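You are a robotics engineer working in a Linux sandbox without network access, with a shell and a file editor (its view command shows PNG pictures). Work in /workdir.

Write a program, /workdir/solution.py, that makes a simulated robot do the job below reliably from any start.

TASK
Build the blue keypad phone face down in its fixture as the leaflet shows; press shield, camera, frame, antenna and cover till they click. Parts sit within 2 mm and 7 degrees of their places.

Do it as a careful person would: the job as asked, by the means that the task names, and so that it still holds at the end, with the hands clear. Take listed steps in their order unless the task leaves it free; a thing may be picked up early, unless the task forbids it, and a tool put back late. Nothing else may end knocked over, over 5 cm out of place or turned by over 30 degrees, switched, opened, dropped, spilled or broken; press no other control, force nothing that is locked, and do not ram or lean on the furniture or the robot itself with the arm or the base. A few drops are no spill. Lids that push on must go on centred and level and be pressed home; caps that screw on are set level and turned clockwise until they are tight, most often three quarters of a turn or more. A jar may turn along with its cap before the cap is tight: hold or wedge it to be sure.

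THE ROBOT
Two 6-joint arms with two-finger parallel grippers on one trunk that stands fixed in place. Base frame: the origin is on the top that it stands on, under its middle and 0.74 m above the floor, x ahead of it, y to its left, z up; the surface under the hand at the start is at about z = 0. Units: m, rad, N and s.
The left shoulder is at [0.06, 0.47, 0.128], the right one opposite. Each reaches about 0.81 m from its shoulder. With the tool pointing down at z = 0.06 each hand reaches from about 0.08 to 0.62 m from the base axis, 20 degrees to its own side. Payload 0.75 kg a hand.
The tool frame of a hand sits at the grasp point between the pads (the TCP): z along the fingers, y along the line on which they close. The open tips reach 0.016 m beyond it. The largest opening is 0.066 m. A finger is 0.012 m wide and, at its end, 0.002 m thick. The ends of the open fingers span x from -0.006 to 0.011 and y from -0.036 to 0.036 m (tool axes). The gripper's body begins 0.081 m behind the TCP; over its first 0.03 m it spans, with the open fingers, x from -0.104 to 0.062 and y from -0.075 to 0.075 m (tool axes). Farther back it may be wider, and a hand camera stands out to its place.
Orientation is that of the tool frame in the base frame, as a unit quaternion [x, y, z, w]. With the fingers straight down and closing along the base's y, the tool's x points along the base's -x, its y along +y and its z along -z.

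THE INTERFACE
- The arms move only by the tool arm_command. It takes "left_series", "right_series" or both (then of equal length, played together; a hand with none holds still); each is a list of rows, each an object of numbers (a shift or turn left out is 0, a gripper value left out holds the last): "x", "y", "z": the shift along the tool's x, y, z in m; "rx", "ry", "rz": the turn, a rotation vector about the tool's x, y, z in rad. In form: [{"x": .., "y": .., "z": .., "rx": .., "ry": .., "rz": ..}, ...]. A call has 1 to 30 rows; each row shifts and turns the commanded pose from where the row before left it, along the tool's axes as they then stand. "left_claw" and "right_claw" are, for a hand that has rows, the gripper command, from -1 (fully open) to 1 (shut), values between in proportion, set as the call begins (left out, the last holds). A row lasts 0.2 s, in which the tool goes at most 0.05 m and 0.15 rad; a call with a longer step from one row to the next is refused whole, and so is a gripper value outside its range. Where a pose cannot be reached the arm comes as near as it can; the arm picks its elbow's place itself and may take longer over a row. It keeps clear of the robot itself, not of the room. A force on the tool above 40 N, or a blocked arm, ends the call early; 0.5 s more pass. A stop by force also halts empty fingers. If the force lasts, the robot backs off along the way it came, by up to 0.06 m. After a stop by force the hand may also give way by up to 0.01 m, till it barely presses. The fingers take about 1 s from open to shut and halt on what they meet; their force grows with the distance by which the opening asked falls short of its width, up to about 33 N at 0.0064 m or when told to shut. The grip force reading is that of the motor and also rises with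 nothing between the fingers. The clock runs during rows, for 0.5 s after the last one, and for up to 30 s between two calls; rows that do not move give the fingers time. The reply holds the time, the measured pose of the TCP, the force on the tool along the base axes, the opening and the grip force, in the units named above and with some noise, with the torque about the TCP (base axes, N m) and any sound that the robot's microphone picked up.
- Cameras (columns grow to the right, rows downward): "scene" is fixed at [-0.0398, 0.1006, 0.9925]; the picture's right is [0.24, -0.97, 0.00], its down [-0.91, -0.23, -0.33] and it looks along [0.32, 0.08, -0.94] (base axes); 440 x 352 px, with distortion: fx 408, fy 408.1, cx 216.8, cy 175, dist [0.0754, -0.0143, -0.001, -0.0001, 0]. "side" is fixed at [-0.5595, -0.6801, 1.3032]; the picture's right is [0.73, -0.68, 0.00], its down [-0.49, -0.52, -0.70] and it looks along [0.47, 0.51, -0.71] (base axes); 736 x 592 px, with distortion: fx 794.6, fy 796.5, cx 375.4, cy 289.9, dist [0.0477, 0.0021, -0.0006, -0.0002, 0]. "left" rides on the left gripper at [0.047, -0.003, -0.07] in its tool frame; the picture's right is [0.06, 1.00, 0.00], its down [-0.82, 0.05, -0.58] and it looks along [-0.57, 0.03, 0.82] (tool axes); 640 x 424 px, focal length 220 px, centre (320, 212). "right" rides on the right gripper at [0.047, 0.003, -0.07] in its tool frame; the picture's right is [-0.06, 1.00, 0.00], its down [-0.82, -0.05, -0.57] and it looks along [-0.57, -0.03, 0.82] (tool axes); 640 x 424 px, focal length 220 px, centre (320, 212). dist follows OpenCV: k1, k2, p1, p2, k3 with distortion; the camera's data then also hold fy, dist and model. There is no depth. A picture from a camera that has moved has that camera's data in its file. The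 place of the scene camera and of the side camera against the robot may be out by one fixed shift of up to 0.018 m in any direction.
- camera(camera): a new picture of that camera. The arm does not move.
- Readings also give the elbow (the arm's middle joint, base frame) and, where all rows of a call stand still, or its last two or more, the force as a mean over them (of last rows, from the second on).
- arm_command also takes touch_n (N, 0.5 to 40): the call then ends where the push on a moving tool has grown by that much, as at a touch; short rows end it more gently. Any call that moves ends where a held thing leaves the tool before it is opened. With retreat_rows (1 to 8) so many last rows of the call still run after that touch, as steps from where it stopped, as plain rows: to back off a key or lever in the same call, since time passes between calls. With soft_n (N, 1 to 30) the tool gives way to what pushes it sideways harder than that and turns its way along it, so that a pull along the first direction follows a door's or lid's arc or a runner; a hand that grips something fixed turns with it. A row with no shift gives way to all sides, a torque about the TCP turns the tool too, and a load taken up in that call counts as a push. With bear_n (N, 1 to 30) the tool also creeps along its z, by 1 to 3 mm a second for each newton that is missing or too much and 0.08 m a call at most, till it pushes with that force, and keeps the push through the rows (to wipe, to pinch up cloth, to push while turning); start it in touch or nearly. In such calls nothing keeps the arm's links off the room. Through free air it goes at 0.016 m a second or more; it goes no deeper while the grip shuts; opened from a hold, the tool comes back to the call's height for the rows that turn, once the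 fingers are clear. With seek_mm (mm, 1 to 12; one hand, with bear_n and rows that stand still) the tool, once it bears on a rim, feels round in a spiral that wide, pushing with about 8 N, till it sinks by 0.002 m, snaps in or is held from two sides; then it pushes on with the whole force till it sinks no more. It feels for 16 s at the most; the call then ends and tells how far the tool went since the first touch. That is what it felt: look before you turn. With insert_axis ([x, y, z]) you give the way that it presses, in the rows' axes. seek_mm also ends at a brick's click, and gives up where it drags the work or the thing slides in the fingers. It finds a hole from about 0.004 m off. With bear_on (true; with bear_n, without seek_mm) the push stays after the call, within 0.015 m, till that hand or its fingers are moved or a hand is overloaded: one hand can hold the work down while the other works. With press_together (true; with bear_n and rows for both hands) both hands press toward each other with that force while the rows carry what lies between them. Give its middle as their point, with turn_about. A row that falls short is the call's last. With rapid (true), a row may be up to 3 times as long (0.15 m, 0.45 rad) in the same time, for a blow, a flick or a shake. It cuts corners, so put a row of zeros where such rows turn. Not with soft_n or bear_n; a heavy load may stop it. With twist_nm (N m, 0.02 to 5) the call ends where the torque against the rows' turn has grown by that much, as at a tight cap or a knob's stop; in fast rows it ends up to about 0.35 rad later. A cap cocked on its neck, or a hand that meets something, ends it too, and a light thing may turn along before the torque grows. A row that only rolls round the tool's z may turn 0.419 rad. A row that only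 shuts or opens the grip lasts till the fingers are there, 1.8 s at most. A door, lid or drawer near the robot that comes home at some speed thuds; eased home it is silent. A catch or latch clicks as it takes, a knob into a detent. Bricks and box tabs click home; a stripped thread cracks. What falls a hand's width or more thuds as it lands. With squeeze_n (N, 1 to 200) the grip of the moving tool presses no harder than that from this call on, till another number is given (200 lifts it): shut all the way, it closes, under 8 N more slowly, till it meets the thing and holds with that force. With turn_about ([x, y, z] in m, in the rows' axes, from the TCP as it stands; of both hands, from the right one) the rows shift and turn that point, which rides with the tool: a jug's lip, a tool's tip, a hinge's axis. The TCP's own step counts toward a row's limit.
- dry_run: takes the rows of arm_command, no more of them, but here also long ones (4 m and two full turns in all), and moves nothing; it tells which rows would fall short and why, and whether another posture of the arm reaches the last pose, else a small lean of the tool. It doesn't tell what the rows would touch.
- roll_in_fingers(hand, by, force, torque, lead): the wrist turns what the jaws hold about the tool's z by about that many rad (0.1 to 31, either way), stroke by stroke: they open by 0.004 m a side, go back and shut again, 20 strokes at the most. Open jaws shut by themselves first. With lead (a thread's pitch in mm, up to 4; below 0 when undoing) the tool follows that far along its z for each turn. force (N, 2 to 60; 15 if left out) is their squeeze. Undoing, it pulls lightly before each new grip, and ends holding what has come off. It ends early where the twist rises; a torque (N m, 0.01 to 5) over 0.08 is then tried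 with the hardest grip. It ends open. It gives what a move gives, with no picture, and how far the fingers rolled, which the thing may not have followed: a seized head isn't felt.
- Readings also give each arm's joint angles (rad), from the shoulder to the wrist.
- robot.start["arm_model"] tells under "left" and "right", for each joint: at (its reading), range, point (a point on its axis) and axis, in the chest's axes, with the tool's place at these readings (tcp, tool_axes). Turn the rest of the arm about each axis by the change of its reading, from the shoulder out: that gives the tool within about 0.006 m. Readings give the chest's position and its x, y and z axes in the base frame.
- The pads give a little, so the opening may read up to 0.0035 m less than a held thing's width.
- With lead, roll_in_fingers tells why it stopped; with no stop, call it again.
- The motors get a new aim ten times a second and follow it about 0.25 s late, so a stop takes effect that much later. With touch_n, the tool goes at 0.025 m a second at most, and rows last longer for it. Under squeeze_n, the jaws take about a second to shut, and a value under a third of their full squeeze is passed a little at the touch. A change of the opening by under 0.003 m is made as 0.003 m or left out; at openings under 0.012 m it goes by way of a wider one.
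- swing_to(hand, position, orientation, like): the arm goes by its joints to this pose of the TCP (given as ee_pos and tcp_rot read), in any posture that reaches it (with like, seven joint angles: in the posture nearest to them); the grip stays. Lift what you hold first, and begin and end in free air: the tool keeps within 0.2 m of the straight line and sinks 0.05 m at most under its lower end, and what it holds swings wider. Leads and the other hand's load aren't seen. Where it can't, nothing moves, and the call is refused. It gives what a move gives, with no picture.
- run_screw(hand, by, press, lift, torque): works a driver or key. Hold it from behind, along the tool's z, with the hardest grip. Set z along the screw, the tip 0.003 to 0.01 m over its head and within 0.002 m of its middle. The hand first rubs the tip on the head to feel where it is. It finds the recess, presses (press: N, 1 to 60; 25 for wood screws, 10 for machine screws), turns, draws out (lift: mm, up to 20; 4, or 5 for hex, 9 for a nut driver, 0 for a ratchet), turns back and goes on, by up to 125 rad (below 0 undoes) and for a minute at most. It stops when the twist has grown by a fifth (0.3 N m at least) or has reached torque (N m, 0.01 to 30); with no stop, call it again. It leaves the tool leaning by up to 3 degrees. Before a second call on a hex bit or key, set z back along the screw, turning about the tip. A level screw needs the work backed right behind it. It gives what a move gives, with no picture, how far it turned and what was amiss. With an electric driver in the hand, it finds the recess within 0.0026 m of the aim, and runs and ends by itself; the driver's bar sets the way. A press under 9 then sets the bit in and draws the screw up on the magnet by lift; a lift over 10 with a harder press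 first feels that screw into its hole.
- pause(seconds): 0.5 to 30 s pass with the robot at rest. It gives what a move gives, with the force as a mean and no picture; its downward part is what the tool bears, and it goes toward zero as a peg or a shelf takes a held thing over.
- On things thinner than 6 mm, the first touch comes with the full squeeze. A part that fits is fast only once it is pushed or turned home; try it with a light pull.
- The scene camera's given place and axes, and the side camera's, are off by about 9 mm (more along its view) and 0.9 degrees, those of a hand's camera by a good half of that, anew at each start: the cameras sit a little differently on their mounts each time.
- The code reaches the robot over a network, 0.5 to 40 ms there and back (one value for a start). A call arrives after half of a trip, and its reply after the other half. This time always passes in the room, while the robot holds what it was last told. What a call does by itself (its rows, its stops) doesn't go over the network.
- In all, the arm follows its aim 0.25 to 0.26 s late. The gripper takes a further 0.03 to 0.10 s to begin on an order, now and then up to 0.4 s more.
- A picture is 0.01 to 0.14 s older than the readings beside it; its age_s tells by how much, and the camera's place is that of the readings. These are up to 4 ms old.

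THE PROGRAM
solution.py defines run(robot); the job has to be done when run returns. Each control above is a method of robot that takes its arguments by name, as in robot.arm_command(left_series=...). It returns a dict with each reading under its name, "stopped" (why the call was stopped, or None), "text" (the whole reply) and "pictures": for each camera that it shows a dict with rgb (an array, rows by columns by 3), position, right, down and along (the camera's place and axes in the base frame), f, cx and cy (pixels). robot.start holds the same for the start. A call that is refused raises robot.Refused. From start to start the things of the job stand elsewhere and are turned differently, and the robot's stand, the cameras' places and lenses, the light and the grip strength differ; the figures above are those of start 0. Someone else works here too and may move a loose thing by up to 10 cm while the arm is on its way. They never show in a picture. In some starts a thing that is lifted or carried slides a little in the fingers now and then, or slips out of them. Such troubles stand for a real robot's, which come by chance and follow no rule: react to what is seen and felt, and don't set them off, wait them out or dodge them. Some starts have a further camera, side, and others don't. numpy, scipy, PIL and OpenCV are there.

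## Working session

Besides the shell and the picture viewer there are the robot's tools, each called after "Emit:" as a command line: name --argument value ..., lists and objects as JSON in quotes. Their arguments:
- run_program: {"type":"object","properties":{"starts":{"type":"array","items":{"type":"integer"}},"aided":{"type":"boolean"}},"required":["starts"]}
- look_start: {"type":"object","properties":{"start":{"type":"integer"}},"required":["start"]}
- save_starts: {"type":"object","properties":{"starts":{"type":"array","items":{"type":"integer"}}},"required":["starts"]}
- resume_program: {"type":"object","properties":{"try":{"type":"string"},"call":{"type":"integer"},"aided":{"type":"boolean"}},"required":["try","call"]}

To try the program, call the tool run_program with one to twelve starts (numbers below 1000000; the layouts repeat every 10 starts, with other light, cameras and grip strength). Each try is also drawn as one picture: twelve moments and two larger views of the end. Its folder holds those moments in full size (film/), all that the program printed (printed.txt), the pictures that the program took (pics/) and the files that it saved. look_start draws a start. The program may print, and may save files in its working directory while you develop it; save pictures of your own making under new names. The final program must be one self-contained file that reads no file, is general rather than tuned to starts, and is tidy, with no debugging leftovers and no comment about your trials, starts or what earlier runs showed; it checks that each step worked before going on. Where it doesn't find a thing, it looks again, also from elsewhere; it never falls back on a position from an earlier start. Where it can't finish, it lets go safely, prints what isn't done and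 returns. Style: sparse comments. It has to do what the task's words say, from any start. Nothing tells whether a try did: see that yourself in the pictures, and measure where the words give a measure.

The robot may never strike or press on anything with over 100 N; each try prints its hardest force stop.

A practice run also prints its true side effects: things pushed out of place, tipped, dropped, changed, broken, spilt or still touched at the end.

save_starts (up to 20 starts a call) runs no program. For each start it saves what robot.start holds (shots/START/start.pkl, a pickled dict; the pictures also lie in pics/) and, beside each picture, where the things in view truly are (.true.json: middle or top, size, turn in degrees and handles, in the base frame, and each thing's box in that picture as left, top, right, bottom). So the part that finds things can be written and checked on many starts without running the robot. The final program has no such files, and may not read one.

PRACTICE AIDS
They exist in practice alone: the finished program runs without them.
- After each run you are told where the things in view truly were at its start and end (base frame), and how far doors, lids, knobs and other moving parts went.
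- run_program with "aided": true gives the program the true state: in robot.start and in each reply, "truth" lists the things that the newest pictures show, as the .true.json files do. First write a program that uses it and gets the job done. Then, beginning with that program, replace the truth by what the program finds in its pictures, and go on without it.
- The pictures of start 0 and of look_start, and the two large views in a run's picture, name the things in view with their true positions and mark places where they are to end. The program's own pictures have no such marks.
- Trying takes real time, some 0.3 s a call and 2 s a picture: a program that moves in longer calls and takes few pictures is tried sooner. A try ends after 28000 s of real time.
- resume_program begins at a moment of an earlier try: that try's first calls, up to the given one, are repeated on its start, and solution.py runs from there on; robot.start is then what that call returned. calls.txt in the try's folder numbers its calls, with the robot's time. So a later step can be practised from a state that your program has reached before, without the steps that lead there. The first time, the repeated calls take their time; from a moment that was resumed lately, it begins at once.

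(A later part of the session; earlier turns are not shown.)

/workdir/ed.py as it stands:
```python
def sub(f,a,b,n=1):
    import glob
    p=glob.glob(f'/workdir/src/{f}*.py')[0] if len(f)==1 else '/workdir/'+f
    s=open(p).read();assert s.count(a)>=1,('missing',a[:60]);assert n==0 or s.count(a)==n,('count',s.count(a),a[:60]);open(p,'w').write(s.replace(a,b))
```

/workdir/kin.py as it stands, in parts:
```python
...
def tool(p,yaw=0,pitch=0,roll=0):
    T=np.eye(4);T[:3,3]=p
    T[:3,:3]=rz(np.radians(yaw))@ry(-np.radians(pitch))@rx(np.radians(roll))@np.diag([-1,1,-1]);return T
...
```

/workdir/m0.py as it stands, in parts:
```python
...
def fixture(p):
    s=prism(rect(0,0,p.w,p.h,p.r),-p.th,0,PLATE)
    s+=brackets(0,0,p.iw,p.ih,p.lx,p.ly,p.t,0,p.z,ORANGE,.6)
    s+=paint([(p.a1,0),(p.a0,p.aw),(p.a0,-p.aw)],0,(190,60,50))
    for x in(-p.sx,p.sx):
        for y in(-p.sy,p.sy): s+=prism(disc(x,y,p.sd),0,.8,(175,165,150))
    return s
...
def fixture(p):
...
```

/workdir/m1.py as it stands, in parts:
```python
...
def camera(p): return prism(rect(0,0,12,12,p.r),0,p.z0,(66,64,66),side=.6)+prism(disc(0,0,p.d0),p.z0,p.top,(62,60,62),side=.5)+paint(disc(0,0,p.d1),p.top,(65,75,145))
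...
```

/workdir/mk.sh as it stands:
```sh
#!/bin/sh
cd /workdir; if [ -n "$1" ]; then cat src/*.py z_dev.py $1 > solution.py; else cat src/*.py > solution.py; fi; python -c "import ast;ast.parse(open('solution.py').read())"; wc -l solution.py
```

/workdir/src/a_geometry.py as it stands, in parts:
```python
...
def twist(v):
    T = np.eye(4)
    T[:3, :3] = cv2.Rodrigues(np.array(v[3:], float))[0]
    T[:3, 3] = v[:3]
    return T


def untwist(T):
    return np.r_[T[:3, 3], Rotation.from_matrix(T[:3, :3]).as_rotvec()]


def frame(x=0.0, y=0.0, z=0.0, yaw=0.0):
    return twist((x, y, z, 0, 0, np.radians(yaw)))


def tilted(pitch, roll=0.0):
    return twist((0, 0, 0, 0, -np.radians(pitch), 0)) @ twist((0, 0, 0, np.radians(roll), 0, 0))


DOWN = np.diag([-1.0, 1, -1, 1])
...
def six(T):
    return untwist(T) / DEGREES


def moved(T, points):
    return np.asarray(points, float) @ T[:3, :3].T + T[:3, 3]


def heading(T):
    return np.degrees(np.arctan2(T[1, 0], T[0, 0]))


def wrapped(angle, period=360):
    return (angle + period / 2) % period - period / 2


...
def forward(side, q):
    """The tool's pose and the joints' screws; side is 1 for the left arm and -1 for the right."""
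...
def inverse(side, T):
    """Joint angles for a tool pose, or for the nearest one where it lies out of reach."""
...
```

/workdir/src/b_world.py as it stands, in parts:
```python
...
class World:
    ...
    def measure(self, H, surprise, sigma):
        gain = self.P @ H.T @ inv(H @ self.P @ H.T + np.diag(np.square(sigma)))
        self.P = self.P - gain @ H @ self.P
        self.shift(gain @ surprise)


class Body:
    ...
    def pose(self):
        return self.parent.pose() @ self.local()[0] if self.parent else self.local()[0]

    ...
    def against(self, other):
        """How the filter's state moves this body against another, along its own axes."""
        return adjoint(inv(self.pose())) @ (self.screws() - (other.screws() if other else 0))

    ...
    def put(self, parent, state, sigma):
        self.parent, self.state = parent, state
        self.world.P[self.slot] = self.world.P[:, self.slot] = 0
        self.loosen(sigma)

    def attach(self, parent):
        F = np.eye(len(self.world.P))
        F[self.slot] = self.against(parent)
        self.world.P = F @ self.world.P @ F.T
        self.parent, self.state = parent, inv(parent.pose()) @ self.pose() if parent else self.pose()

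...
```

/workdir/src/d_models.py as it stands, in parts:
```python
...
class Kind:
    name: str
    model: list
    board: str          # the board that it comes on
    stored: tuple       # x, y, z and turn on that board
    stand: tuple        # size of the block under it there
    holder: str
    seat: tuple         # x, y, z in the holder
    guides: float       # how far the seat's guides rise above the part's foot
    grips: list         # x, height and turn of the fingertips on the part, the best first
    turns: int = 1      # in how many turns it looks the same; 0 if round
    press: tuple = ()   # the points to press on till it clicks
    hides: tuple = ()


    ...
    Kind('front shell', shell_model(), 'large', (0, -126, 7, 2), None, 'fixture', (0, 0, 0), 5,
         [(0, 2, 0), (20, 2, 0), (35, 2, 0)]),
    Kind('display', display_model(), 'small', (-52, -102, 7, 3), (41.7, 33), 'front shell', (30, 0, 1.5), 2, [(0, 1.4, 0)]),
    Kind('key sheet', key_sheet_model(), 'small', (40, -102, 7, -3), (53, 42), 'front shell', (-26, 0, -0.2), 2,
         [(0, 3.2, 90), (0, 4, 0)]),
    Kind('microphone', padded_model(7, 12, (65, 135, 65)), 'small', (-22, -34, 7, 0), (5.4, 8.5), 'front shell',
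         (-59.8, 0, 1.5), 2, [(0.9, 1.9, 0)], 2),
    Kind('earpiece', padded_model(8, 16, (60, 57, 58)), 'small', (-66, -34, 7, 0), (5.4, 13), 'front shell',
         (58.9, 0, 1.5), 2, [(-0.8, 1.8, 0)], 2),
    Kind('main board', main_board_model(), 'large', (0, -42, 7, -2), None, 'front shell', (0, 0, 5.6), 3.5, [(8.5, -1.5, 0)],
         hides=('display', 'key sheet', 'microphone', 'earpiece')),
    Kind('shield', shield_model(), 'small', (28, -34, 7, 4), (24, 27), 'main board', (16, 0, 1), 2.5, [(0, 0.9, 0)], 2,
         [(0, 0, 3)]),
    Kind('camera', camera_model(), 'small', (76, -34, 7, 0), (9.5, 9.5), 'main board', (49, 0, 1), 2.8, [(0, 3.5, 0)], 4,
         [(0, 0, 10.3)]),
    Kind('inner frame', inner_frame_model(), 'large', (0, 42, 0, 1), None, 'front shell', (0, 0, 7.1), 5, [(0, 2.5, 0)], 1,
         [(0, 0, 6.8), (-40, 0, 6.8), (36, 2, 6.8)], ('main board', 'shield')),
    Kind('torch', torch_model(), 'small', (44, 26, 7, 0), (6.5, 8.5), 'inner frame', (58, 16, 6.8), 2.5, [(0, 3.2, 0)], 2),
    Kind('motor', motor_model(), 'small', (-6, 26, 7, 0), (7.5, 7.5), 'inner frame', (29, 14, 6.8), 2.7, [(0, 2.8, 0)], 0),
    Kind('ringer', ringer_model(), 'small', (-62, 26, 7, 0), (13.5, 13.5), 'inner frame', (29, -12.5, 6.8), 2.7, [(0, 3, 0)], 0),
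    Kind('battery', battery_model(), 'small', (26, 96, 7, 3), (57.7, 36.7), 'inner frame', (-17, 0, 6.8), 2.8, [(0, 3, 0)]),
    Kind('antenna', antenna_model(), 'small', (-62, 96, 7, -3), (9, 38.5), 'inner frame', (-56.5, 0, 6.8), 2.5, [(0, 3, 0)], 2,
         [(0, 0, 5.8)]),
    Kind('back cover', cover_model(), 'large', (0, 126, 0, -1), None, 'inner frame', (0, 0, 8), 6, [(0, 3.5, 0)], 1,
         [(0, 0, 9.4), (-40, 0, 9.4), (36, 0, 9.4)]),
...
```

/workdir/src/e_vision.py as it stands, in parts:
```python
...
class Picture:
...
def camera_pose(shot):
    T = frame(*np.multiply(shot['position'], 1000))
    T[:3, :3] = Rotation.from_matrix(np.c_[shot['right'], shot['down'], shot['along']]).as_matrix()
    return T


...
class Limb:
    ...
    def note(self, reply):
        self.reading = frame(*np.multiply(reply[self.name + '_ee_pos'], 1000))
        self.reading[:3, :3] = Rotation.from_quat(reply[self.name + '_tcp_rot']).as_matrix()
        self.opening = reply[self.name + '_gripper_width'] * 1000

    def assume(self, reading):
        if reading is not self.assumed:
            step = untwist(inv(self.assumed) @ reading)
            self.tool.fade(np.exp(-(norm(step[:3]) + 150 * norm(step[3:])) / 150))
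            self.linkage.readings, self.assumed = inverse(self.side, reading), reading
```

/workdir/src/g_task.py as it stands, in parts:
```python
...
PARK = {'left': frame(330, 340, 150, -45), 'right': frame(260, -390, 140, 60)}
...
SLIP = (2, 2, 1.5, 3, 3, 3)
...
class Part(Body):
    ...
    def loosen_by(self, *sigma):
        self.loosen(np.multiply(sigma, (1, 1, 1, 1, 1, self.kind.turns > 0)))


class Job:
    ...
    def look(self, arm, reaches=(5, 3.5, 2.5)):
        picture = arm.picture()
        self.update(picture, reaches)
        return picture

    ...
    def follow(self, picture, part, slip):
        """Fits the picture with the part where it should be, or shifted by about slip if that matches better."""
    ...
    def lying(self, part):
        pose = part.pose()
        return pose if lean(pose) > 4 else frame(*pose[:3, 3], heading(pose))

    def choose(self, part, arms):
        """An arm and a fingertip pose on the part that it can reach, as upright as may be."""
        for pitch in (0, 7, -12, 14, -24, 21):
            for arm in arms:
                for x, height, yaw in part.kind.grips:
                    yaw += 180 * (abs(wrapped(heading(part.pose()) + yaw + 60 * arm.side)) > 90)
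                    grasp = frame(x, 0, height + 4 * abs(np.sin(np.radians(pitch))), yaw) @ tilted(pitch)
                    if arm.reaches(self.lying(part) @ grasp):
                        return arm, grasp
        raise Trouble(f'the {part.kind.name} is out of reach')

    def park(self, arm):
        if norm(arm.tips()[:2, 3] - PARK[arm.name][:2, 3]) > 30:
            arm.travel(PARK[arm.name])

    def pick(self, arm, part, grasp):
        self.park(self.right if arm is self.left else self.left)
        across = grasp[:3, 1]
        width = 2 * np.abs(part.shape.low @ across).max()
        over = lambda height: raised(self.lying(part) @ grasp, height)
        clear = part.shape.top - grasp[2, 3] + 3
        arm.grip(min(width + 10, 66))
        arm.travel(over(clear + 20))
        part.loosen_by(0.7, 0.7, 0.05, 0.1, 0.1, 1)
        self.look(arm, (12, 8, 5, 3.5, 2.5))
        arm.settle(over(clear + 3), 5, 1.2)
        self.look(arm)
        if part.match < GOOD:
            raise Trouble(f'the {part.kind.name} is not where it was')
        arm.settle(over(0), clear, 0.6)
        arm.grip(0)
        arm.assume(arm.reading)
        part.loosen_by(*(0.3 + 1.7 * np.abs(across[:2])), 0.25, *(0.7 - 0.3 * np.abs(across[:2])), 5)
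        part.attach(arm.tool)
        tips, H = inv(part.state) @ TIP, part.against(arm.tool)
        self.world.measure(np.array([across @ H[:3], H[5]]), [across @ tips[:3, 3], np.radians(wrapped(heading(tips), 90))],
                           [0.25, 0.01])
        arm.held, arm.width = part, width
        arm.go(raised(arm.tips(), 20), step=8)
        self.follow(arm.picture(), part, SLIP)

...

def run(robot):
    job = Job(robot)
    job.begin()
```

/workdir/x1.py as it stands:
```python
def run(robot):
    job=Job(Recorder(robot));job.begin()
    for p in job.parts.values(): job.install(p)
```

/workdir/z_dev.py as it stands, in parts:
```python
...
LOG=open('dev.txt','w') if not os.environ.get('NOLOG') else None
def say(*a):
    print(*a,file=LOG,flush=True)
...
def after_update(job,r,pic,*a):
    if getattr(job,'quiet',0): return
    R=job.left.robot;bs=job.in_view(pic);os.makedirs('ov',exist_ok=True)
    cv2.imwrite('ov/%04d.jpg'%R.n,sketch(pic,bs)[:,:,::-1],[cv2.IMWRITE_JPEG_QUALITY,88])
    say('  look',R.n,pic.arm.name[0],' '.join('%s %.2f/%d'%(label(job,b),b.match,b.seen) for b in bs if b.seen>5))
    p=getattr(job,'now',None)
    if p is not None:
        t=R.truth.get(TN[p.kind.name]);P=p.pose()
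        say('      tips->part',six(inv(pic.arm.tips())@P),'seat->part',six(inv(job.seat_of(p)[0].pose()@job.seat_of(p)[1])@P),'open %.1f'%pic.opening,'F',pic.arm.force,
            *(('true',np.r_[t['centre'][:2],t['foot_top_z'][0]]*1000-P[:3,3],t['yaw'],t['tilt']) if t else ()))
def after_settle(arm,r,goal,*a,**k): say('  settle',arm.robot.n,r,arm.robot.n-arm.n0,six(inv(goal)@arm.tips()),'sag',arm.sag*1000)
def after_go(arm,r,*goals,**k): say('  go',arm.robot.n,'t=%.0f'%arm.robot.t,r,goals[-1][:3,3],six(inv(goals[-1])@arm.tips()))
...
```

View /workdir/v/a.png

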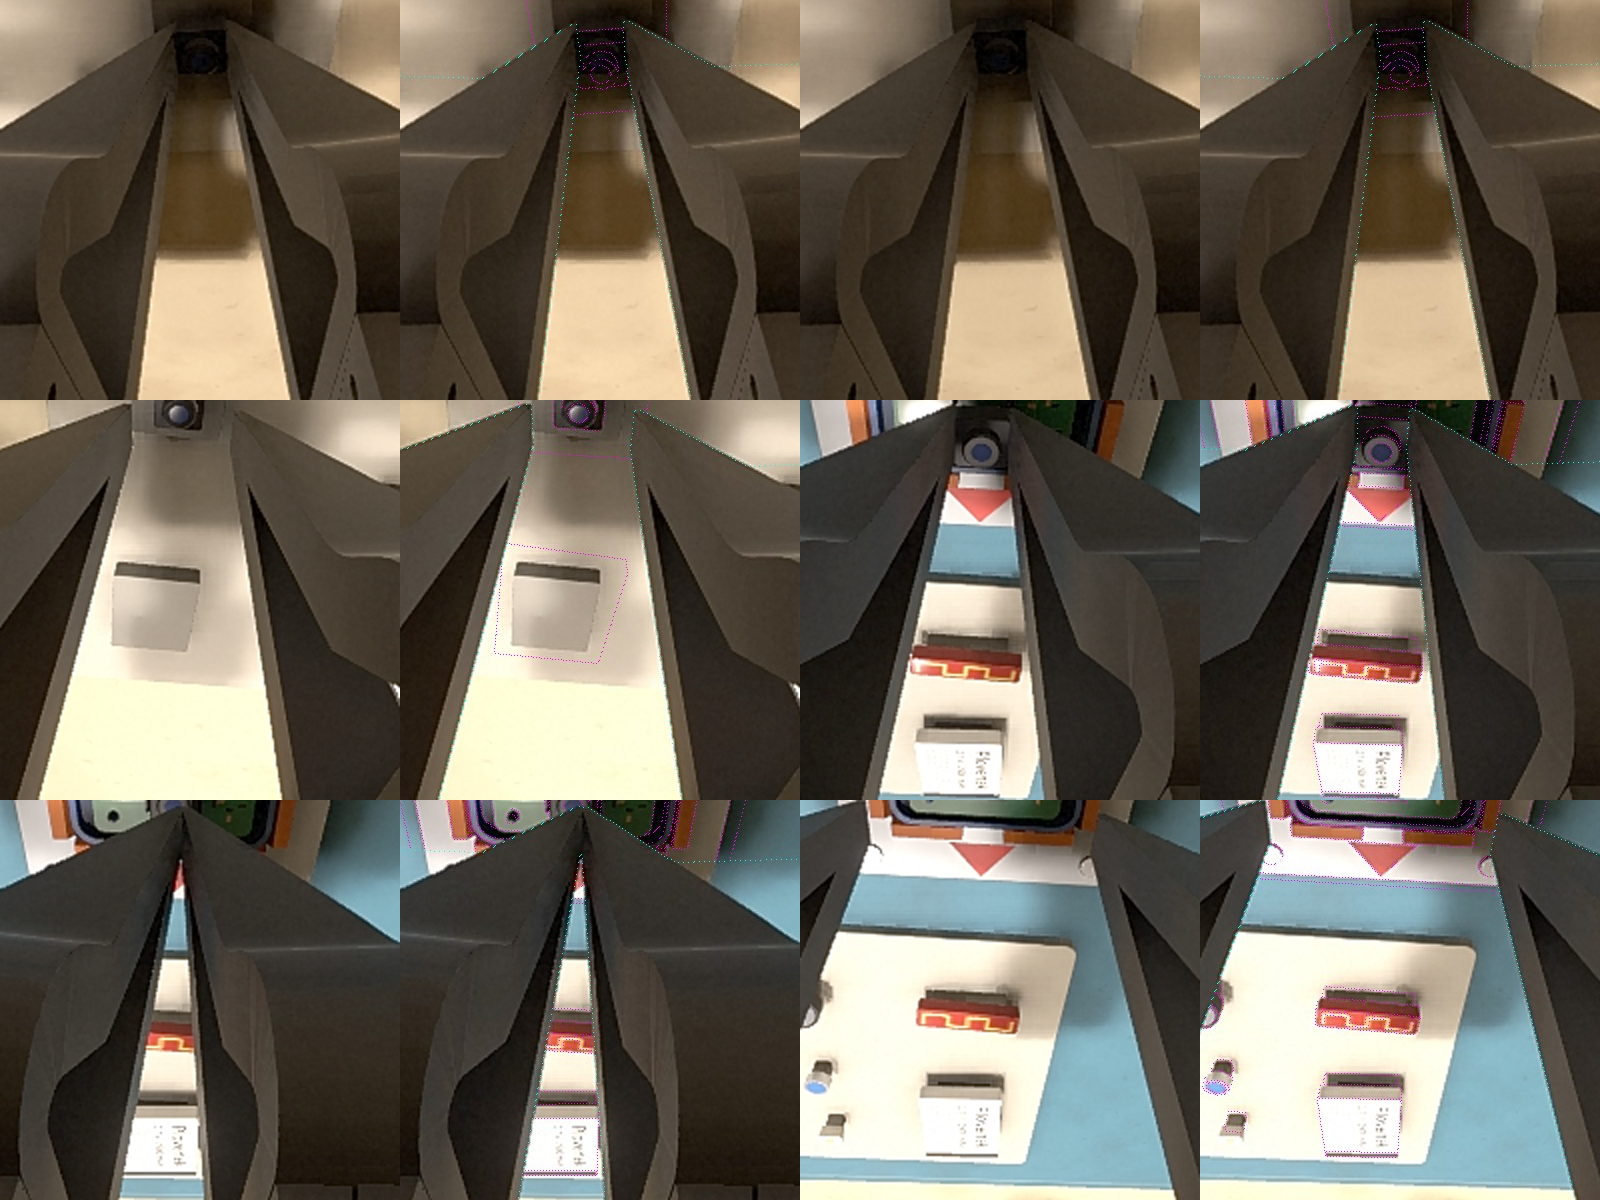

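```bash
cd /workdir; cp -r src /tmp/src_014; cat > src/f_arm.py <<'EOF'

# ---------------------------------------------------------------- arms

TIP = frame(3.5, 0, 15.8) @ DOWN                        # between the fingertips, z up along the fingers
PLAY = np.array([4, 10.5, 8, 4, 2, 5]) / 1000           # how far friction holds each joint back, rad
STIFFNESS = np.array([43, 265, 227, 10.4, 37, 10.4]) * 1000
LOWEST, HIGHEST = np.array([-3, -1.2, 0.62, -3, 0.2, -2.95]), np.array([3, 1.2, 3.05, 3, 2.15, 2.95])


class Trouble(Exception):
    pass


class Mishap(Trouble):
    """A part is not where it should be, and has to be looked for."""


def raised(T, height):
    return frame(z=height) @ T


def between(A, B, step, turn):
    v = untwist(inv(A) @ B)
    n = int(np.ceil(max(norm(v[:3]) / step, norm(v[3:]) / turn, 1e-6)))
    return [A @ twist(v * k / n) for k in range(1, n + 1)]


def row(A, B):
    v = untwist(inv(A) @ B)
    return dict(zip(('x', 'y', 'z', 'rx', 'ry', 'rz'), map(float, np.r_[v[:3] / 1000, v[3:]])))


class Arm(Limb):
    """Moves the fingertips to true poses, allowing for the readings' errors and the joints' sag and play."""

    def __init__(self, robot, world, name):
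        super().__init__(world, name, robot.start)
        self.robot, self.held, self.shots, self.clicks = robot, None, 0, 0
        self.sag, self.trend = np.array([0, -9, 0, 8, -1, 0]) / 1000, np.zeros(6)
        self.rebase()

    def rebase(self):
        self.command, self.aim = self.reading, inverse(self.side, self.reading)

    def tips(self):
        self.assume(self.reading)
        return self.tool.pose() @ TIP

    def outward(self, T):
        return T[:2, 3] - (60, 470 * self.side)

    def joints_for(self, tips):
        T = inv(self.base.pose()) @ tips @ inv(self.wrist.state @ self.tool.state @ TIP)
        return inverse(self.side, T) - self.linkage.state

    def reaches(self, tips):
        if not all(((LOWEST < q) & (q < HIGHEST)).all() for q in map(self.joints_for, (tips, raised(tips, 25)))):
            return False
        if norm(self.outward(tips)) > 260:
            return True
        out, near = (forward(self.side, self.joints_for(frame(*self.outward(tips) * share) @ tips) + self.sag)[0]
                     for share in (0.5, -0.035))
        reply = self.robot.dry_run(**{self.name + '_series': [row(self.command, out), row(out, near)]})
        return 'fall short' not in reply['text']

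    def rows_through(self, path, load=0.0):
        rows = []
        for q in path:
            self.trend = np.where(np.abs(q - self.aim) > 3e-4, np.sign(q - self.aim), self.trend)
            self.aim = q
            lead = self.sag + PLAY * self.trend + load
            lead[1] += max(norm(self.outward(forward(self.side, q)[0])) - 400, 0) * (2.5 * self.trend[1] - 5) / 1e5
            for T in between(self.command, forward(self.side, q + lead)[0], 49, 0.148):
                rows.append(row(self.command, T))
                self.command = T
        return rows

    def rows_to_rest(self):
        """Waits for the joints, then takes the lead off them so that they don't creep."""
        self.trend = np.zeros(6)
        return [{}, {}] + self.rows_through([self.aim])

    def send(self, rows, **options):
        """Plays the rows; tells whether all of them ran."""
        for first in range(0, len(rows), 30):
            reply = self.robot.arm_command(**{self.name + '_series': rows[first:first + 30]}, **options)
            self.note(reply)
            self.force = np.array(reply.get(self.name + '_mean force', reply[self.name + '_force']))
            self.clicks += 'snap' in reply['text'] or 'click' in reply['text']
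            stopped = reply['stopped'] or 'out of reach' in reply['text']
            if stopped:
                self.rebase()
            if self.held and self.opening < self.held.width - 3:
                raise Mishap(f'the {self.held.kind.name} slipped out of the fingers')
            if stopped:
                return False
        return True

    def go(self, *goals, step=35):
        path = [self.aim]
        for goal in goals:
            start, end = forward(self.side, path[-1])[0], forward(self.side, self.joints_for(goal))[0]
            path += [inverse(self.side, T) for T in between(start, end, step, 0.11)]
        return self.send(self.rows_through(path[1:]) + self.rows_to_rest())

    def push(self, force):
        """Aims the soft joints so far beyond their place that the tips press straight down."""
        T, screws = forward(self.side, self.aim)
        down = np.array([0, 0, -force])
        load = screws.T @ np.r_[down, np.cross((T @ TIP)[:3, 3], down)] / STIFFNESS
        self.trend = np.sign(load) * (np.abs(load) > 1e-3)
        return self.send(self.rows_through([self.aim], load) + [{}] * 3)

    def learn(self, gain):
        self.sag += gain * np.clip(self.aim - inverse(self.side, self.reading), -0.015, 0.015)

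    def travel(self, goal, height=55):
        """Up, across and down; higher if something stops the arm."""
        for extra in (0, 25, 60):
            here = self.tips()
            level = max(height + extra, min(here[2, 3], goal[2, 3]))
            if norm(goal[:2, 3] - here[:2, 3]) < 15 and not extra:
                level = min(here[2, 3], goal[2, 3])
            if self.go(*(raised(T, level - T[2, 3]) for T in (here, goal) if T[2, 3] < level - 1), goal):
                return self.learn(0.5)
        raise Trouble(f'the {self.name} arm was stopped on its way')

    def near(self, goal, tolerance):
        miss = six(inv(goal) @ self.tips())
        return norm(miss[:2]) < tolerance and abs(miss[2]) < tolerance + 0.3 and norm(miss[3:]) < 0.35 + tolerance / 2

    def settle(self, goal, tolerance, tries=10):
        """Comes down on the goal till the tips are within the tolerance, with a slight swing that turns every joint."""
        out = np.r_[self.outward(goal), 0] / norm(self.outward(goal))
        top = raised(goal, 6)
        top[:3, :3] = Rotation.from_rotvec(1.6 * np.cross((0, 0, 1), out) + 1.2 * out, degrees=True).as_matrix() @ top[:3, :3]
        for n in range(tries):
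            high, low = self.joints_for(top), self.joints_for(goal)
            rows = self.rows_through([high]) + [{}] + self.rows_through([(high + low) / 2, low]) + self.rows_to_rest()
            if not self.send(rows) or self.force[2] > 9 and self.tips()[2, 3] > goal[2, 3] + 1:
                return False
            if self.near(goal, tolerance * (1 + n / 10)):
                return True
            self.learn(max(0.8 / (1 + n / 2), 0.3))
        return self.near(goal, 3 * tolerance)

    def grip(self, opening):
        self.send([{}], squeeze_n=14, **{self.name + '_claw': float(np.clip(1 - opening / 33, -1, 1))})

    def picture(self):
        shot = self.robot.camera(camera=self.name)['pictures'][self.name]
        self.shots += 1
        self.mount = self.mount @ twist(untwist(inv(self.reading @ self.mount) @ camera_pose(shot)) / self.shots)
        picture = Picture(shot, self)
        self.reading = picture.reading
        self.assume(self.reading)
        return picture

EOF
cat > /tmp/e.py <<'EOF'
import sys;sys.path.insert(0,'/workdir')
from ed import sub
sub('d',"    grips: list         # x, height and turn of the fingertips on the part, the best first\n","    grips: list         # x, height and turn of the fingertips on the part, and their lowest z in the holder\n")
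sub('d',"[(0, 2, 0), (20, 2, 0), (35, 2, 0)]","[(0, 2.5, 0, 0), (20, 2.5, 0, 0), (35, 2.5, 0, 0)]")
sub('d',"2, [(0, 1.4, 0)]","2.2, [(0, 1.4, 0, 1.5)]")
sub('d',"[(0, 3.2, 90), (0, 4, 0)]","[(0, 3.5, 90, 3.7), (0, 3.2, 0, 7.6)]")
sub('d',"2, [(0.9, 1.9, 0)]","2.2, [(2.2, 1.8, 0, 5.5)]")
sub('d',"2, [(-0.8, 1.8, 0)]","2.2, [(-2.2, 1.8, 0, 5.5)]")
sub('d',"[(8.5, -1.5, 0)]","[(8.5, -1.2, 0, 7.2)]")
sub('d',"[(0, 0.9, 0)]","[(0, 1, 0, 1)]")
sub('d',"2.8, [(0, 3.5, 0)], 4","2.8, [(0, 3.5, 0, 3.7)], 4")
sub('d',"[(0, 2.5, 0)]","[(0, 2.8, 0, 0)]")
sub('d',"[(0, 3.2, 0)]","[(0, 3.2, 0, 8.5)]")
sub('d',"[(0, 2.8, 0)], 0","[(0, 2.9, 0, 9.4)], 0")
sub('d',"[(0, 3, 0)], 0","[(0, 3.2, 0, 9.4)], 0")
sub('d',"2.8, [(0, 3, 0)]),","2.8, [(0, 3, 0, 6.8)]),")
sub('d',"[(0, 3, 0)], 2","[(0, 3.2, 0, 9.1)], 2")
sub('d',"[(0, 3.5, 0)], 1","[(0, 3.5, 0, 0)], 1")
s=open('/workdir/src/g_task.py').read()
a=s.index("    def choose(self");b=s.index("def run(robot)")
s=s[:a]+'''    def choose(self, part, arms):
        """An arm, a fingertip pose on the part that it can reach, as upright as may be, and the tips' lowest z."""
        for pitch in (0, 7, -12, 14, -24, 21):
            for arm in arms:
                for x, height, yaw, floor in part.kind.grips:
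                    yaw += 180 * (abs(wrapped(heading(part.pose()) + yaw + 60 * arm.side)) > 90)
                    rise = 4 * abs(np.sin(np.radians(pitch)))
                    grasp = frame(x * (arm is self.left), 0, height + rise, yaw) @ tilted(pitch)
                    if arm.reaches(self.lying(part) @ grasp):
                        return arm, grasp, floor + rise
        raise Trouble(f'the {part.kind.name} is out of reach')

    def park(self, arm):
        if norm(arm.tips()[:2, 3] - PARK[arm.name][:2, 3]) > 30:
            arm.travel(PARK[arm.name])

    def pick(self, arm, part, grasp):
        self.park(self.right if arm is self.left else self.left)
        across = grasp[:3, 1]
        part.width = 2 * np.abs(part.shape.low @ across).max()
        over = lambda height: raised(self.lying(part) @ grasp, height)
        clear = part.shape.top - grasp[2, 3] + 3
        arm.grip(min(part.width + 10, 66))
        arm.travel(over(clear + 20))
        part.loosen_by(0.7, 0.7, 0.05, 0.1, 0.1, 1)
        self.look(arm, (12, 8, 5, 3.5, 2.5))
        arm.settle(over(clear + 3), 1.5)
        self.look(arm)
        if part.match < 0.3:
            raise Mishap(f'the {part.kind.name} is not where it was')
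        arm.settle(over(0), 0.5)
        arm.grip(0)
        arm.assume(arm.reading)
        part.loosen_by(*(0.3 + 1.7 * np.abs(across[:2])), 0.25, *(0.7 - 0.3 * np.abs(across[:2])), 5)
        part.attach(arm.tool)
        tips, H = inv(part.state) @ TIP, part.against(arm.tool)
        self.world.measure(np.array([across @ H[:3], H[5]]), [across @ tips[:3, 3], np.radians(wrapped(heading(tips), 90))],
                           [0.25, 0.01])
        arm.held = part
        arm.go(raised(arm.tips(), 20), step=8)
        self.follow(arm.picture(), part, SLIP)

    def seat_of(self, part):
        return self.parts.get(part.kind.holder, self.fixture), frame(*part.kind.seat)

    def place(self, arm, part, holder, seat, floor, tolerance):
        over = lambda height: raised(holder.pose() @ seat, height) @ inv(part.state) @ TIP
        lowest = lambda: max(floor - (seat @ inv(part.state) @ TIP)[2, 3], 0)
        hover = lambda: max(part.kind.guides, lowest()) + 1.2
        arm.travel(over(hover() + 12))
        self.follow(arm.picture(), part, SLIP)
        for _ in range(4):
            arm.settle(over(hover()), tolerance)
            self.follow(arm.picture(), part, SLIP)
            if arm.near(over(hover()), tolerance + 0.15):
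                break
        arm.go(over(lowest() - 0.6), step=1.5)
        self.follow(arm.picture(), part, SLIP)
        part.attach(holder)
        arm.held = None
        arm.grip(part.width + 2.6)
        arm.go(raised(arm.tips(), 22), step=6)
        part.put(holder, seat, (0.3, 0.3, 0.15, 0.3, 0.3, 1))
        self.follow(arm.picture(), part, (1.5, 1.5, 1, 3, 3, 5))

    def press(self, part, clicks):
        arm = self.left
        arm.grip(0)
        for point in part.kind.press:
            if arm.clicks > clicks:
                break
            over = lambda height: frame(*moved(part.pose(), point) + (0, 0, height), heading(part.pose()))
            arm.travel(over(14))
            self.look(arm)
            arm.settle(over(2.5), 0.8)
            arm.go(over(0), step=1.5)
            for force in (6, 12, 18, 24, 30):
                if not arm.push(force) or arm.clicks > clicks or arm.tips()[2, 3] < over(-4)[2, 3]:
                    break
            arm.go(over(0), over(22), step=8)
        arm.grip(50)
        self.follow(arm.picture(), part, (1.5, 1.5, 1, 3, 3, 5))
        return arm.clicks > clicks

    def install(self, part):
        display = self.parts['display']
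        arm, grasp, floor = self.choose(part, (self.left, self.right) if display.placed else (self.left,))
        if arm is self.right:
            self.pick(arm, part, grasp)
            self.place(arm, part, self.boards['small'], frame(*display.kind.stored), 0, 1.5)
            arm, grasp, floor = self.choose(part, (self.left,))
        self.pick(arm, part, grasp)
        clicks = arm.clicks
        self.place(arm, part, *self.seat_of(part), floor, 0.4)
        if part.kind.press:
            self.press(part, clicks)
        part.placed = True
        self.covered |= {self.parts[name] for name in part.kind.hides}


'''+s[b:]
open('/workdir/src/g_task.py','w').write(s)
sub('z_dev.py',"    say('  look',","    pickle.dump((R.n,pic.arm.name,pic.arm.camera.pose(),pic.arm.tool.pose(),pic.opening,{**{n:p.pose() for n,p in job.parts.items()},'fixture':job.fixture.pose(),**{n:p.pose() for n,p in job.boards.items()}},[b.kind.name if hasattr(b,'kind') else 'fixture' if b is job.fixture else 'small' for b in bs]),POSES);POSES.flush()\n    say('  look',")
sub('z_dev.py',"def say(*a):","POSES=open('poses.pkl','wb')\ndef say(*a):")
sub('z_dev.py',"six(inv(goal)@arm.tips()),'sag'","six(inv(goal)@arm.tips()),'F',arm.force,'sag'")
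EOF
python /tmp/e.py && ./mk.sh x1.py
```

```text
1193 solution.py
```

Emit:
run_program --starts '[2,7,3,5]' --aided true

```text
start 2: the program crashed; ended at 259 s after 156 calls; force stops 0; side effects: none; picture: runs/017_start2/film.png
truly, at the start (base frame, m): front shell middle [0.231, 0.444, 0.018], turned -89.0 degrees; green main board middle [0.315, 0.442, 0.015], turned -93.0 degrees; display module middle [0.159, -0.067, 0.015], turned -74.0 degrees; key sheet middle [0.18, -0.156, 0.016], turned -80.0 degrees; earpiece middle [0.222, -0.038, 0.015], turned -77.0 degrees; microphone middle [0.232, -0.081, 0.015], turned -77.0 degrees; ringer speaker middle [0.281, -0.028, 0.016], turned -77.0 degrees; vibration motor middle [0.294, -0.083, 0.016], turned -77.0 degrees; torch lamp middle [0.305, -0.131, 0.016], turned -77.0 degrees; white battery middle [0.369, -0.098, 0.016], turned -74.0 degrees; shield can middle [0.243, -0.129, 0.015], turned -73.0 degrees; camera module middle [0.254, -0.176, 0.018], turned -77.0 degrees; inner frame middle [0.399, 0.441, 0.011], turned -90.0 degrees; antenna block middle [0.349, -0.012, 0.016], turned -80.0 degrees; back cover middle [0.483, 0.439, 0.011], turned -92.0 degrees; parts board middle [0.27, -0.094, 0.007], turned -77.0 degrees
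truly, at the end (base frame, m): front shell middle [0.31, 0.17, 0.013], turned -90.0 degrees; green main board middle [0.315, 0.442, 0.015], turned -93.0 degrees; display module middle [0.31, 0.141, 0.012], turned -90.0 degrees; key sheet middle [0.156, -0.056, 0.016], turned -76.0 degrees; earpiece middle [0.222, -0.038, 0.015], turned -77.0 degrees; microphone middle [0.232, -0.081, 0.015], turned -77.0 degrees; ringer speaker middle [0.281, -0.028, 0.016], turned -77.0 degrees; vibration motor middle [0.294, -0.083, 0.016], turned -77.0 degrees; torch lamp middle [0.305, -0.131, 0.016], turned -77.0 degrees; white battery middle [0.369, -0.098, 0.016], turned -74.0 degrees; shield can middle [0.243, -0.129, 0.015], turned -73.0 degrees; camera module middle [0.254, -0.176, 0.018], turned -77.0 degrees; inner frame middle [0.399, 0.441, 0.011], turned -90.0 degrees; antenna block middle [0.349, -0.012, 0.016], turned -80.0 degrees; back cover middle [0.483, 0.439, 0.011], turned -92.0 degrees; parts board middle [0.27, -0.094, 0.007], turned -77.0 degrees
truly, parts that move: brown mailer left wall top turns from 90 (shut) to 0 (open) degrees: 0 at the start, 0 to 0 on the way, 0 at the end; brown mailer left front ear turns from 90 (shut) to 0 (open) degrees: -0 at the start, -0 to -0 on the way, -0 at the end
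Traceback (most recent call last):
  File "solution.py", line 1193, in run
    for p in job.parts.values(): job.install(p)
                                 ~~~~~~~~~~~^^^
  File "solution.py", line 1157, in new
    r=old(self,*a,**k)
  File "solution.py", line 1095, in install
    self.pick(arm, part, grasp)
    ~~~~~~~~~^^^^^^^^^^^^^^^^^^
  File "solution.py", line 1157, in new
    r=old(self,*a,**k)
  File "solution.py", line 1043, in pick
    arm.go(raised(arm.tips(), 20), step=8)
    ~~~~~~^^^^^^^^^^^^^^^^^^^^^^^^^^^^^^^^
  File "solution.py", line 1157, in new
    r=old(self,*a,**k)
  File "solution.py", line 812, in go
    return self.send(self.rows_through(path[1:]) + self.rows_to_rest())
           ~~~~~~~~~^^^^^^^^^^^^^^^^^^^^^^^^^^^^^^^^^^^^^^^^^^^^^^^^^^^
  File "solution.py", line 802, in send
    raise Mishap(f'the {self.held.kind.name} slipped out of the fingers')
<run_path>.Mishap: the key sheet slipped out of the fingers

start 7: the program crashed; ended at 1178 s after 749 calls; force stops 0; side effects: none; picture: runs/017_start7/film.png
truly, at the start (base frame, m): front shell middle [0.22, 0.421, 0.018], turned -89.0 degrees; green main board middle [0.304, 0.42, 0.015], turned -93.0 degrees; display module middle [0.179, -0.046, 0.015], turned -90.0 degrees; key sheet middle [0.174, -0.138, 0.016], turned -96.0 degrees; earpiece middle [0.248, -0.036, 0.015], turned -93.0 degrees; microphone middle [0.245, -0.08, 0.015], turned -93.0 degrees; ringer speaker middle [0.307, -0.043, 0.016], turned -93.0 degrees; vibration motor middle [0.304, -0.099, 0.016], turned -93.0 degrees; torch lamp middle [0.302, -0.149, 0.016], turned -93.0 degrees; white battery middle [0.373, -0.135, 0.016], turned -90.0 degrees; shield can middle [0.243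, -0.13, 0.015], turned -89.0 degrees; camera module middle [0.24, -0.178, 0.018], turned -93.0 degrees; inner frame middle [0.388, 0.419, 0.011], turned -90.0 degrees; antenna block middle [0.377, -0.047, 0.016], turned -96.0 degrees; back cover middle [0.472, 0.418, 0.011], turned -92.0 degrees; parts board middle [0.278, -0.104, 0.007], turned -93.0 degrees
truly, at the end (base frame, m): front shell middle [0.31, 0.17, 0.013], turned -90.0 degrees; green main board middle [0.31, 0.171, 0.016], turned -90.0 degrees; display module middle [0.309, 0.14, 0.012], turned -90.0 degrees; key sheet middle [0.309, 0.196, 0.011], turned -90.0 degrees; earpiece middle [0.31, 0.111, 0.012], turned -90.0 degrees; microphone middle [0.309, 0.23, 0.012], turned -90.0 degrees; ringer speaker middle [0.298, 0.142, 0.023], turned -90.0 degrees; vibration motor middle [0.324, 0.141, 0.023], turned -85.0 degrees; torch lamp middle [0.326, 0.112, 0.023], turned -89.0 degrees; white battery middle [0.31, 0.187, 0.023], turned -90.0 degrees; shield can middle [0.31, 0.155, 0.017], turned -89.0 degrees; camera module middle [0.31, 0.122, 0.021], turned -90.0 degrees; inner frame middle [0.31, 0.17, 0.018], turned -90.0 degrees; antenna block middle [0.31, 0.227, 0.023], turned -90.0 degrees; back cover middle [0.427, 0.402, 0.011], turned -93.0 degrees; parts board middle [0.346, 0.42, 0.007], turned -91.0 degrees
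truly, parts that move: brown mailer left wall top turns from 90 (shut) to 0 (open) degrees: 0 at the start, 0 to 0 on the way, 0 at the end; brown mailer left inner wall turns from 90 (shut) to 0 (open) degrees: 0 at the start, 0 to 0 on the way, 0 at the end
Traceback (most recent call last):
  File "solution.py", line 1193, in run
    for p in job.parts.values(): job.install(p)
                                 ~~~~~~~~~~~^^^
  File "solution.py", line 1157, in new
    r=old(self,*a,**k)
  File "solution.py", line 1095, in install
    self.pick(arm, part, grasp)
    ~~~~~~~~~^^^^^^^^^^^^^^^^^^
  File "solution.py", line 1157, in new
    r=old(self,*a,**k)
  File "solution.py", line 1033, in pick
    raise Mishap(f'the {part.kind.name} is not where it was')
<run_path>.Mishap: the back cover is not where it was

start 3: the program crashed; ended at 187 s after 122 calls; force stops 0; side effects: none; picture: runs/017_start3/film.png
truly, at the start (base frame, m): front shell middle [0.22, 0.403, 0.018], turned -103.0 degrees; green main board middle [0.301, 0.381, 0.015], turned -107.0 degrees; display module middle [0.231, 0.047, 0.015], turned -113.0 degrees; key sheet middle [0.19, -0.036, 0.016], turned -119.0 degrees; earpiece middle [0.298, 0.03, 0.015], turned -116.0 degrees; microphone middle [0.279, -0.01, 0.015], turned -116.0 degrees; ringer speaker middle [0.35, 0.0, 0.016], turned -116.0 degrees; vibration motor middle [0.326, -0.051, 0.016], turned -116.0 degrees; torch lamp middle [0.304, -0.096, 0.016], turned -116.0 degrees; white battery middle [0.375, -0.11, 0.016], turned -113.0 degrees; shield can middle [0.257, -0.055, 0.015], turned -112.0 degrees; camera module middle [0.236, -0.098, 0.018], turned -116.0 degrees; inner frame middle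 [0.382, 0.359, 0.011], turned -104.0 degrees; antenna block middle [0.413, -0.031, 0.016], turned -119.0 degrees; back cover middle [0.463, 0.338, 0.011], turned -106.0 degrees; parts board middle [0.3, -0.045, 0.007], turned -116.0 degrees
truly, at the end (base frame, m): front shell middle [0.31, 0.17, 0.013], turned -90.0 degrees; green main board middle [0.301, 0.381, 0.015], turned -107.0 degrees; display module middle [0.31, 0.141, 0.012], turned -90.0 degrees; key sheet middle [0.31, 0.199, 0.013], turned -89.0 degrees; earpiece middle [0.298, 0.03, 0.015], turned -116.0 degrees; microphone middle [0.279, -0.01, 0.015], turned -116.0 degrees; ringer speaker middle [0.35, 0.0, 0.016], turned -116.0 degrees; vibration motor middle [0.326, -0.051, 0.016], turned -116.0 degrees; torch lamp middle [0.304, -0.096, 0.016], turned -116.0 degrees; white battery middle [0.375, -0.11, 0.016], turned -113.0 degrees; shield can middle [0.257, -0.055, 0.015], turned -112.0 degrees; camera module middle [0.236, -0.098, 0.018], turned -116.0 degrees; inner frame middle [0.382, 0.359, 0.011], turned -104.0 degrees; antenna block middle [0.413, -0.031, 0.016], turned -119.0 degrees; back cover middle [0.463, 0.338, 0.011], turned -106.0 degrees; brown mailer left wall top middle [0.308, -0.387, 0.002], turned to 0.0 degrees (shut 90.0, open 0.0)
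truly, parts that move: brown mailer left wall top turns from 90 (shut) to 0 (open) degrees: 0 at the start, 0 to 0 on the way, 0 at the end
Traceback (most recent call last):
  File "solution.py", line 1193, in run
    for p in job.parts.values(): job.install(p)
                                 ~~~~~~~~~~~^^^
  File "solution.py", line 1157, in new
    r=old(self,*a,**k)
  File "solution.py", line 1097, in install
    self.place(arm, part, *self.seat_of(part), floor, 0.4)
    ~~~~~~~~~~^^^^^^^^^^^^^^^^^^^^^^^^^^^^^^^^^^^^^^^^^^^^
  File "solution.py", line 1157, in new
    r=old(self,*a,**k)
  File "solution.py", line 1056, in place
    arm.settle(over(hover()), tolerance)
    ~~~~~~~~~~^^^^^^^^^^^^^^^^^^^^^^^^^^
  File "solution.py", line 1157, in new
    r=old(self,*a,**k)
  File "solution.py", line 848, in settle
    if not self.send(rows) or self.force[2] > 9 and self.tips()[2, 3] > goal[2, 3] + 1:
           ~~~~~~~~~^^^^^^
  File "solution.py", line 802, in send
    raise Mishap(f'the {self.held.kind.name} slipped out of the fingers')
<run_path>.Mishap: the key sheet slipped out of the fingers

start 5: the program ran to its end; ended at 1228 s after 767 calls; force stops 0; side effects: none; picture: runs/017_start5/film.png
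truly, at the start (base frame, m): front shell middle [0.222, 0.368, 0.018], turned -97.0 degrees; green main board middle [0.305, 0.355, 0.015], turned -101.0 degrees; display module middle [0.246, 0.024, 0.015], turned -90.0 degrees; key sheet middle [0.24, -0.068, 0.016], turned -96.0 degrees; earpiece middle [0.314, 0.034, 0.015], turned -93.0 degrees; microphone middle [0.312, -0.01, 0.015], turned -93.0 degrees; ringer speaker middle [0.374, 0.026, 0.016], turned -93.0 degrees; vibration motor middle [0.371, -0.03, 0.016], turned -93.0 degrees; torch lamp middle [0.368, -0.08, 0.016], turned -93.0 degrees; white battery middle [0.439, -0.066, 0.016], turned -90.0 degrees; shield can middle [0.309, -0.06, 0.015], turned -89.0 degrees; camera module middle [0.306, -0.108, 0.018], turned -93.0 degrees; inner frame middle [0.388, 0.342, 0.011], turned -98.0 degrees; antenna block middle [0.444, 0.022, 0.016], turned -96.0 degrees; back cover middle [0.471, 0.329, 0.011], turned -100.0 degrees; parts board middle [0.345, -0.034, 0.007], turned -93.0 degrees
truly, at the end (base frame, m): front shell middle [0.31, 0.17, 0.013], turned -90.0 degrees; green main board middle [0.31, 0.171, 0.016], turned -90.0 degrees; display module middle [0.31, 0.141, 0.012], turned -90.0 degrees; key sheet middle [0.31, 0.197, 0.011], turned -90.0 degrees; earpiece middle [0.31, 0.112, 0.012], turned -90.0 degrees; microphone middle [0.31, 0.23, 0.012], turned -90.0 degrees; ringer speaker middle [0.297, 0.142, 0.023], turned -90.0 degrees; vibration motor middle [0.324, 0.141, 0.023], turned -89.0 degrees; torch lamp middle [0.326, 0.112, 0.023], turned -90.0 degrees; white battery middle [0.31, 0.187, 0.023], turned -90.0 degrees; shield can middle [0.31, 0.155, 0.017], turned -90.0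 degrees; camera module middle [0.31, 0.122, 0.021], turned -90.0 degrees; inner frame middle [0.31, 0.17, 0.018], turned -90.0 degrees; antenna block middle [0.31, 0.227, 0.023], turned -90.0 degrees; back cover middle [0.31, 0.17, 0.025], turned -90.0 degrees; brown mailer left wall top middle [0.308, -0.387, 0.002], turned to 0.0 degrees (shut 90.0, open 0.0)
truly, parts that move: brown mailer left wall top turns from 90 (shut) to 0 (open) degrees: 0 at the start, 0 to 0 on the way, 0 at the end
```

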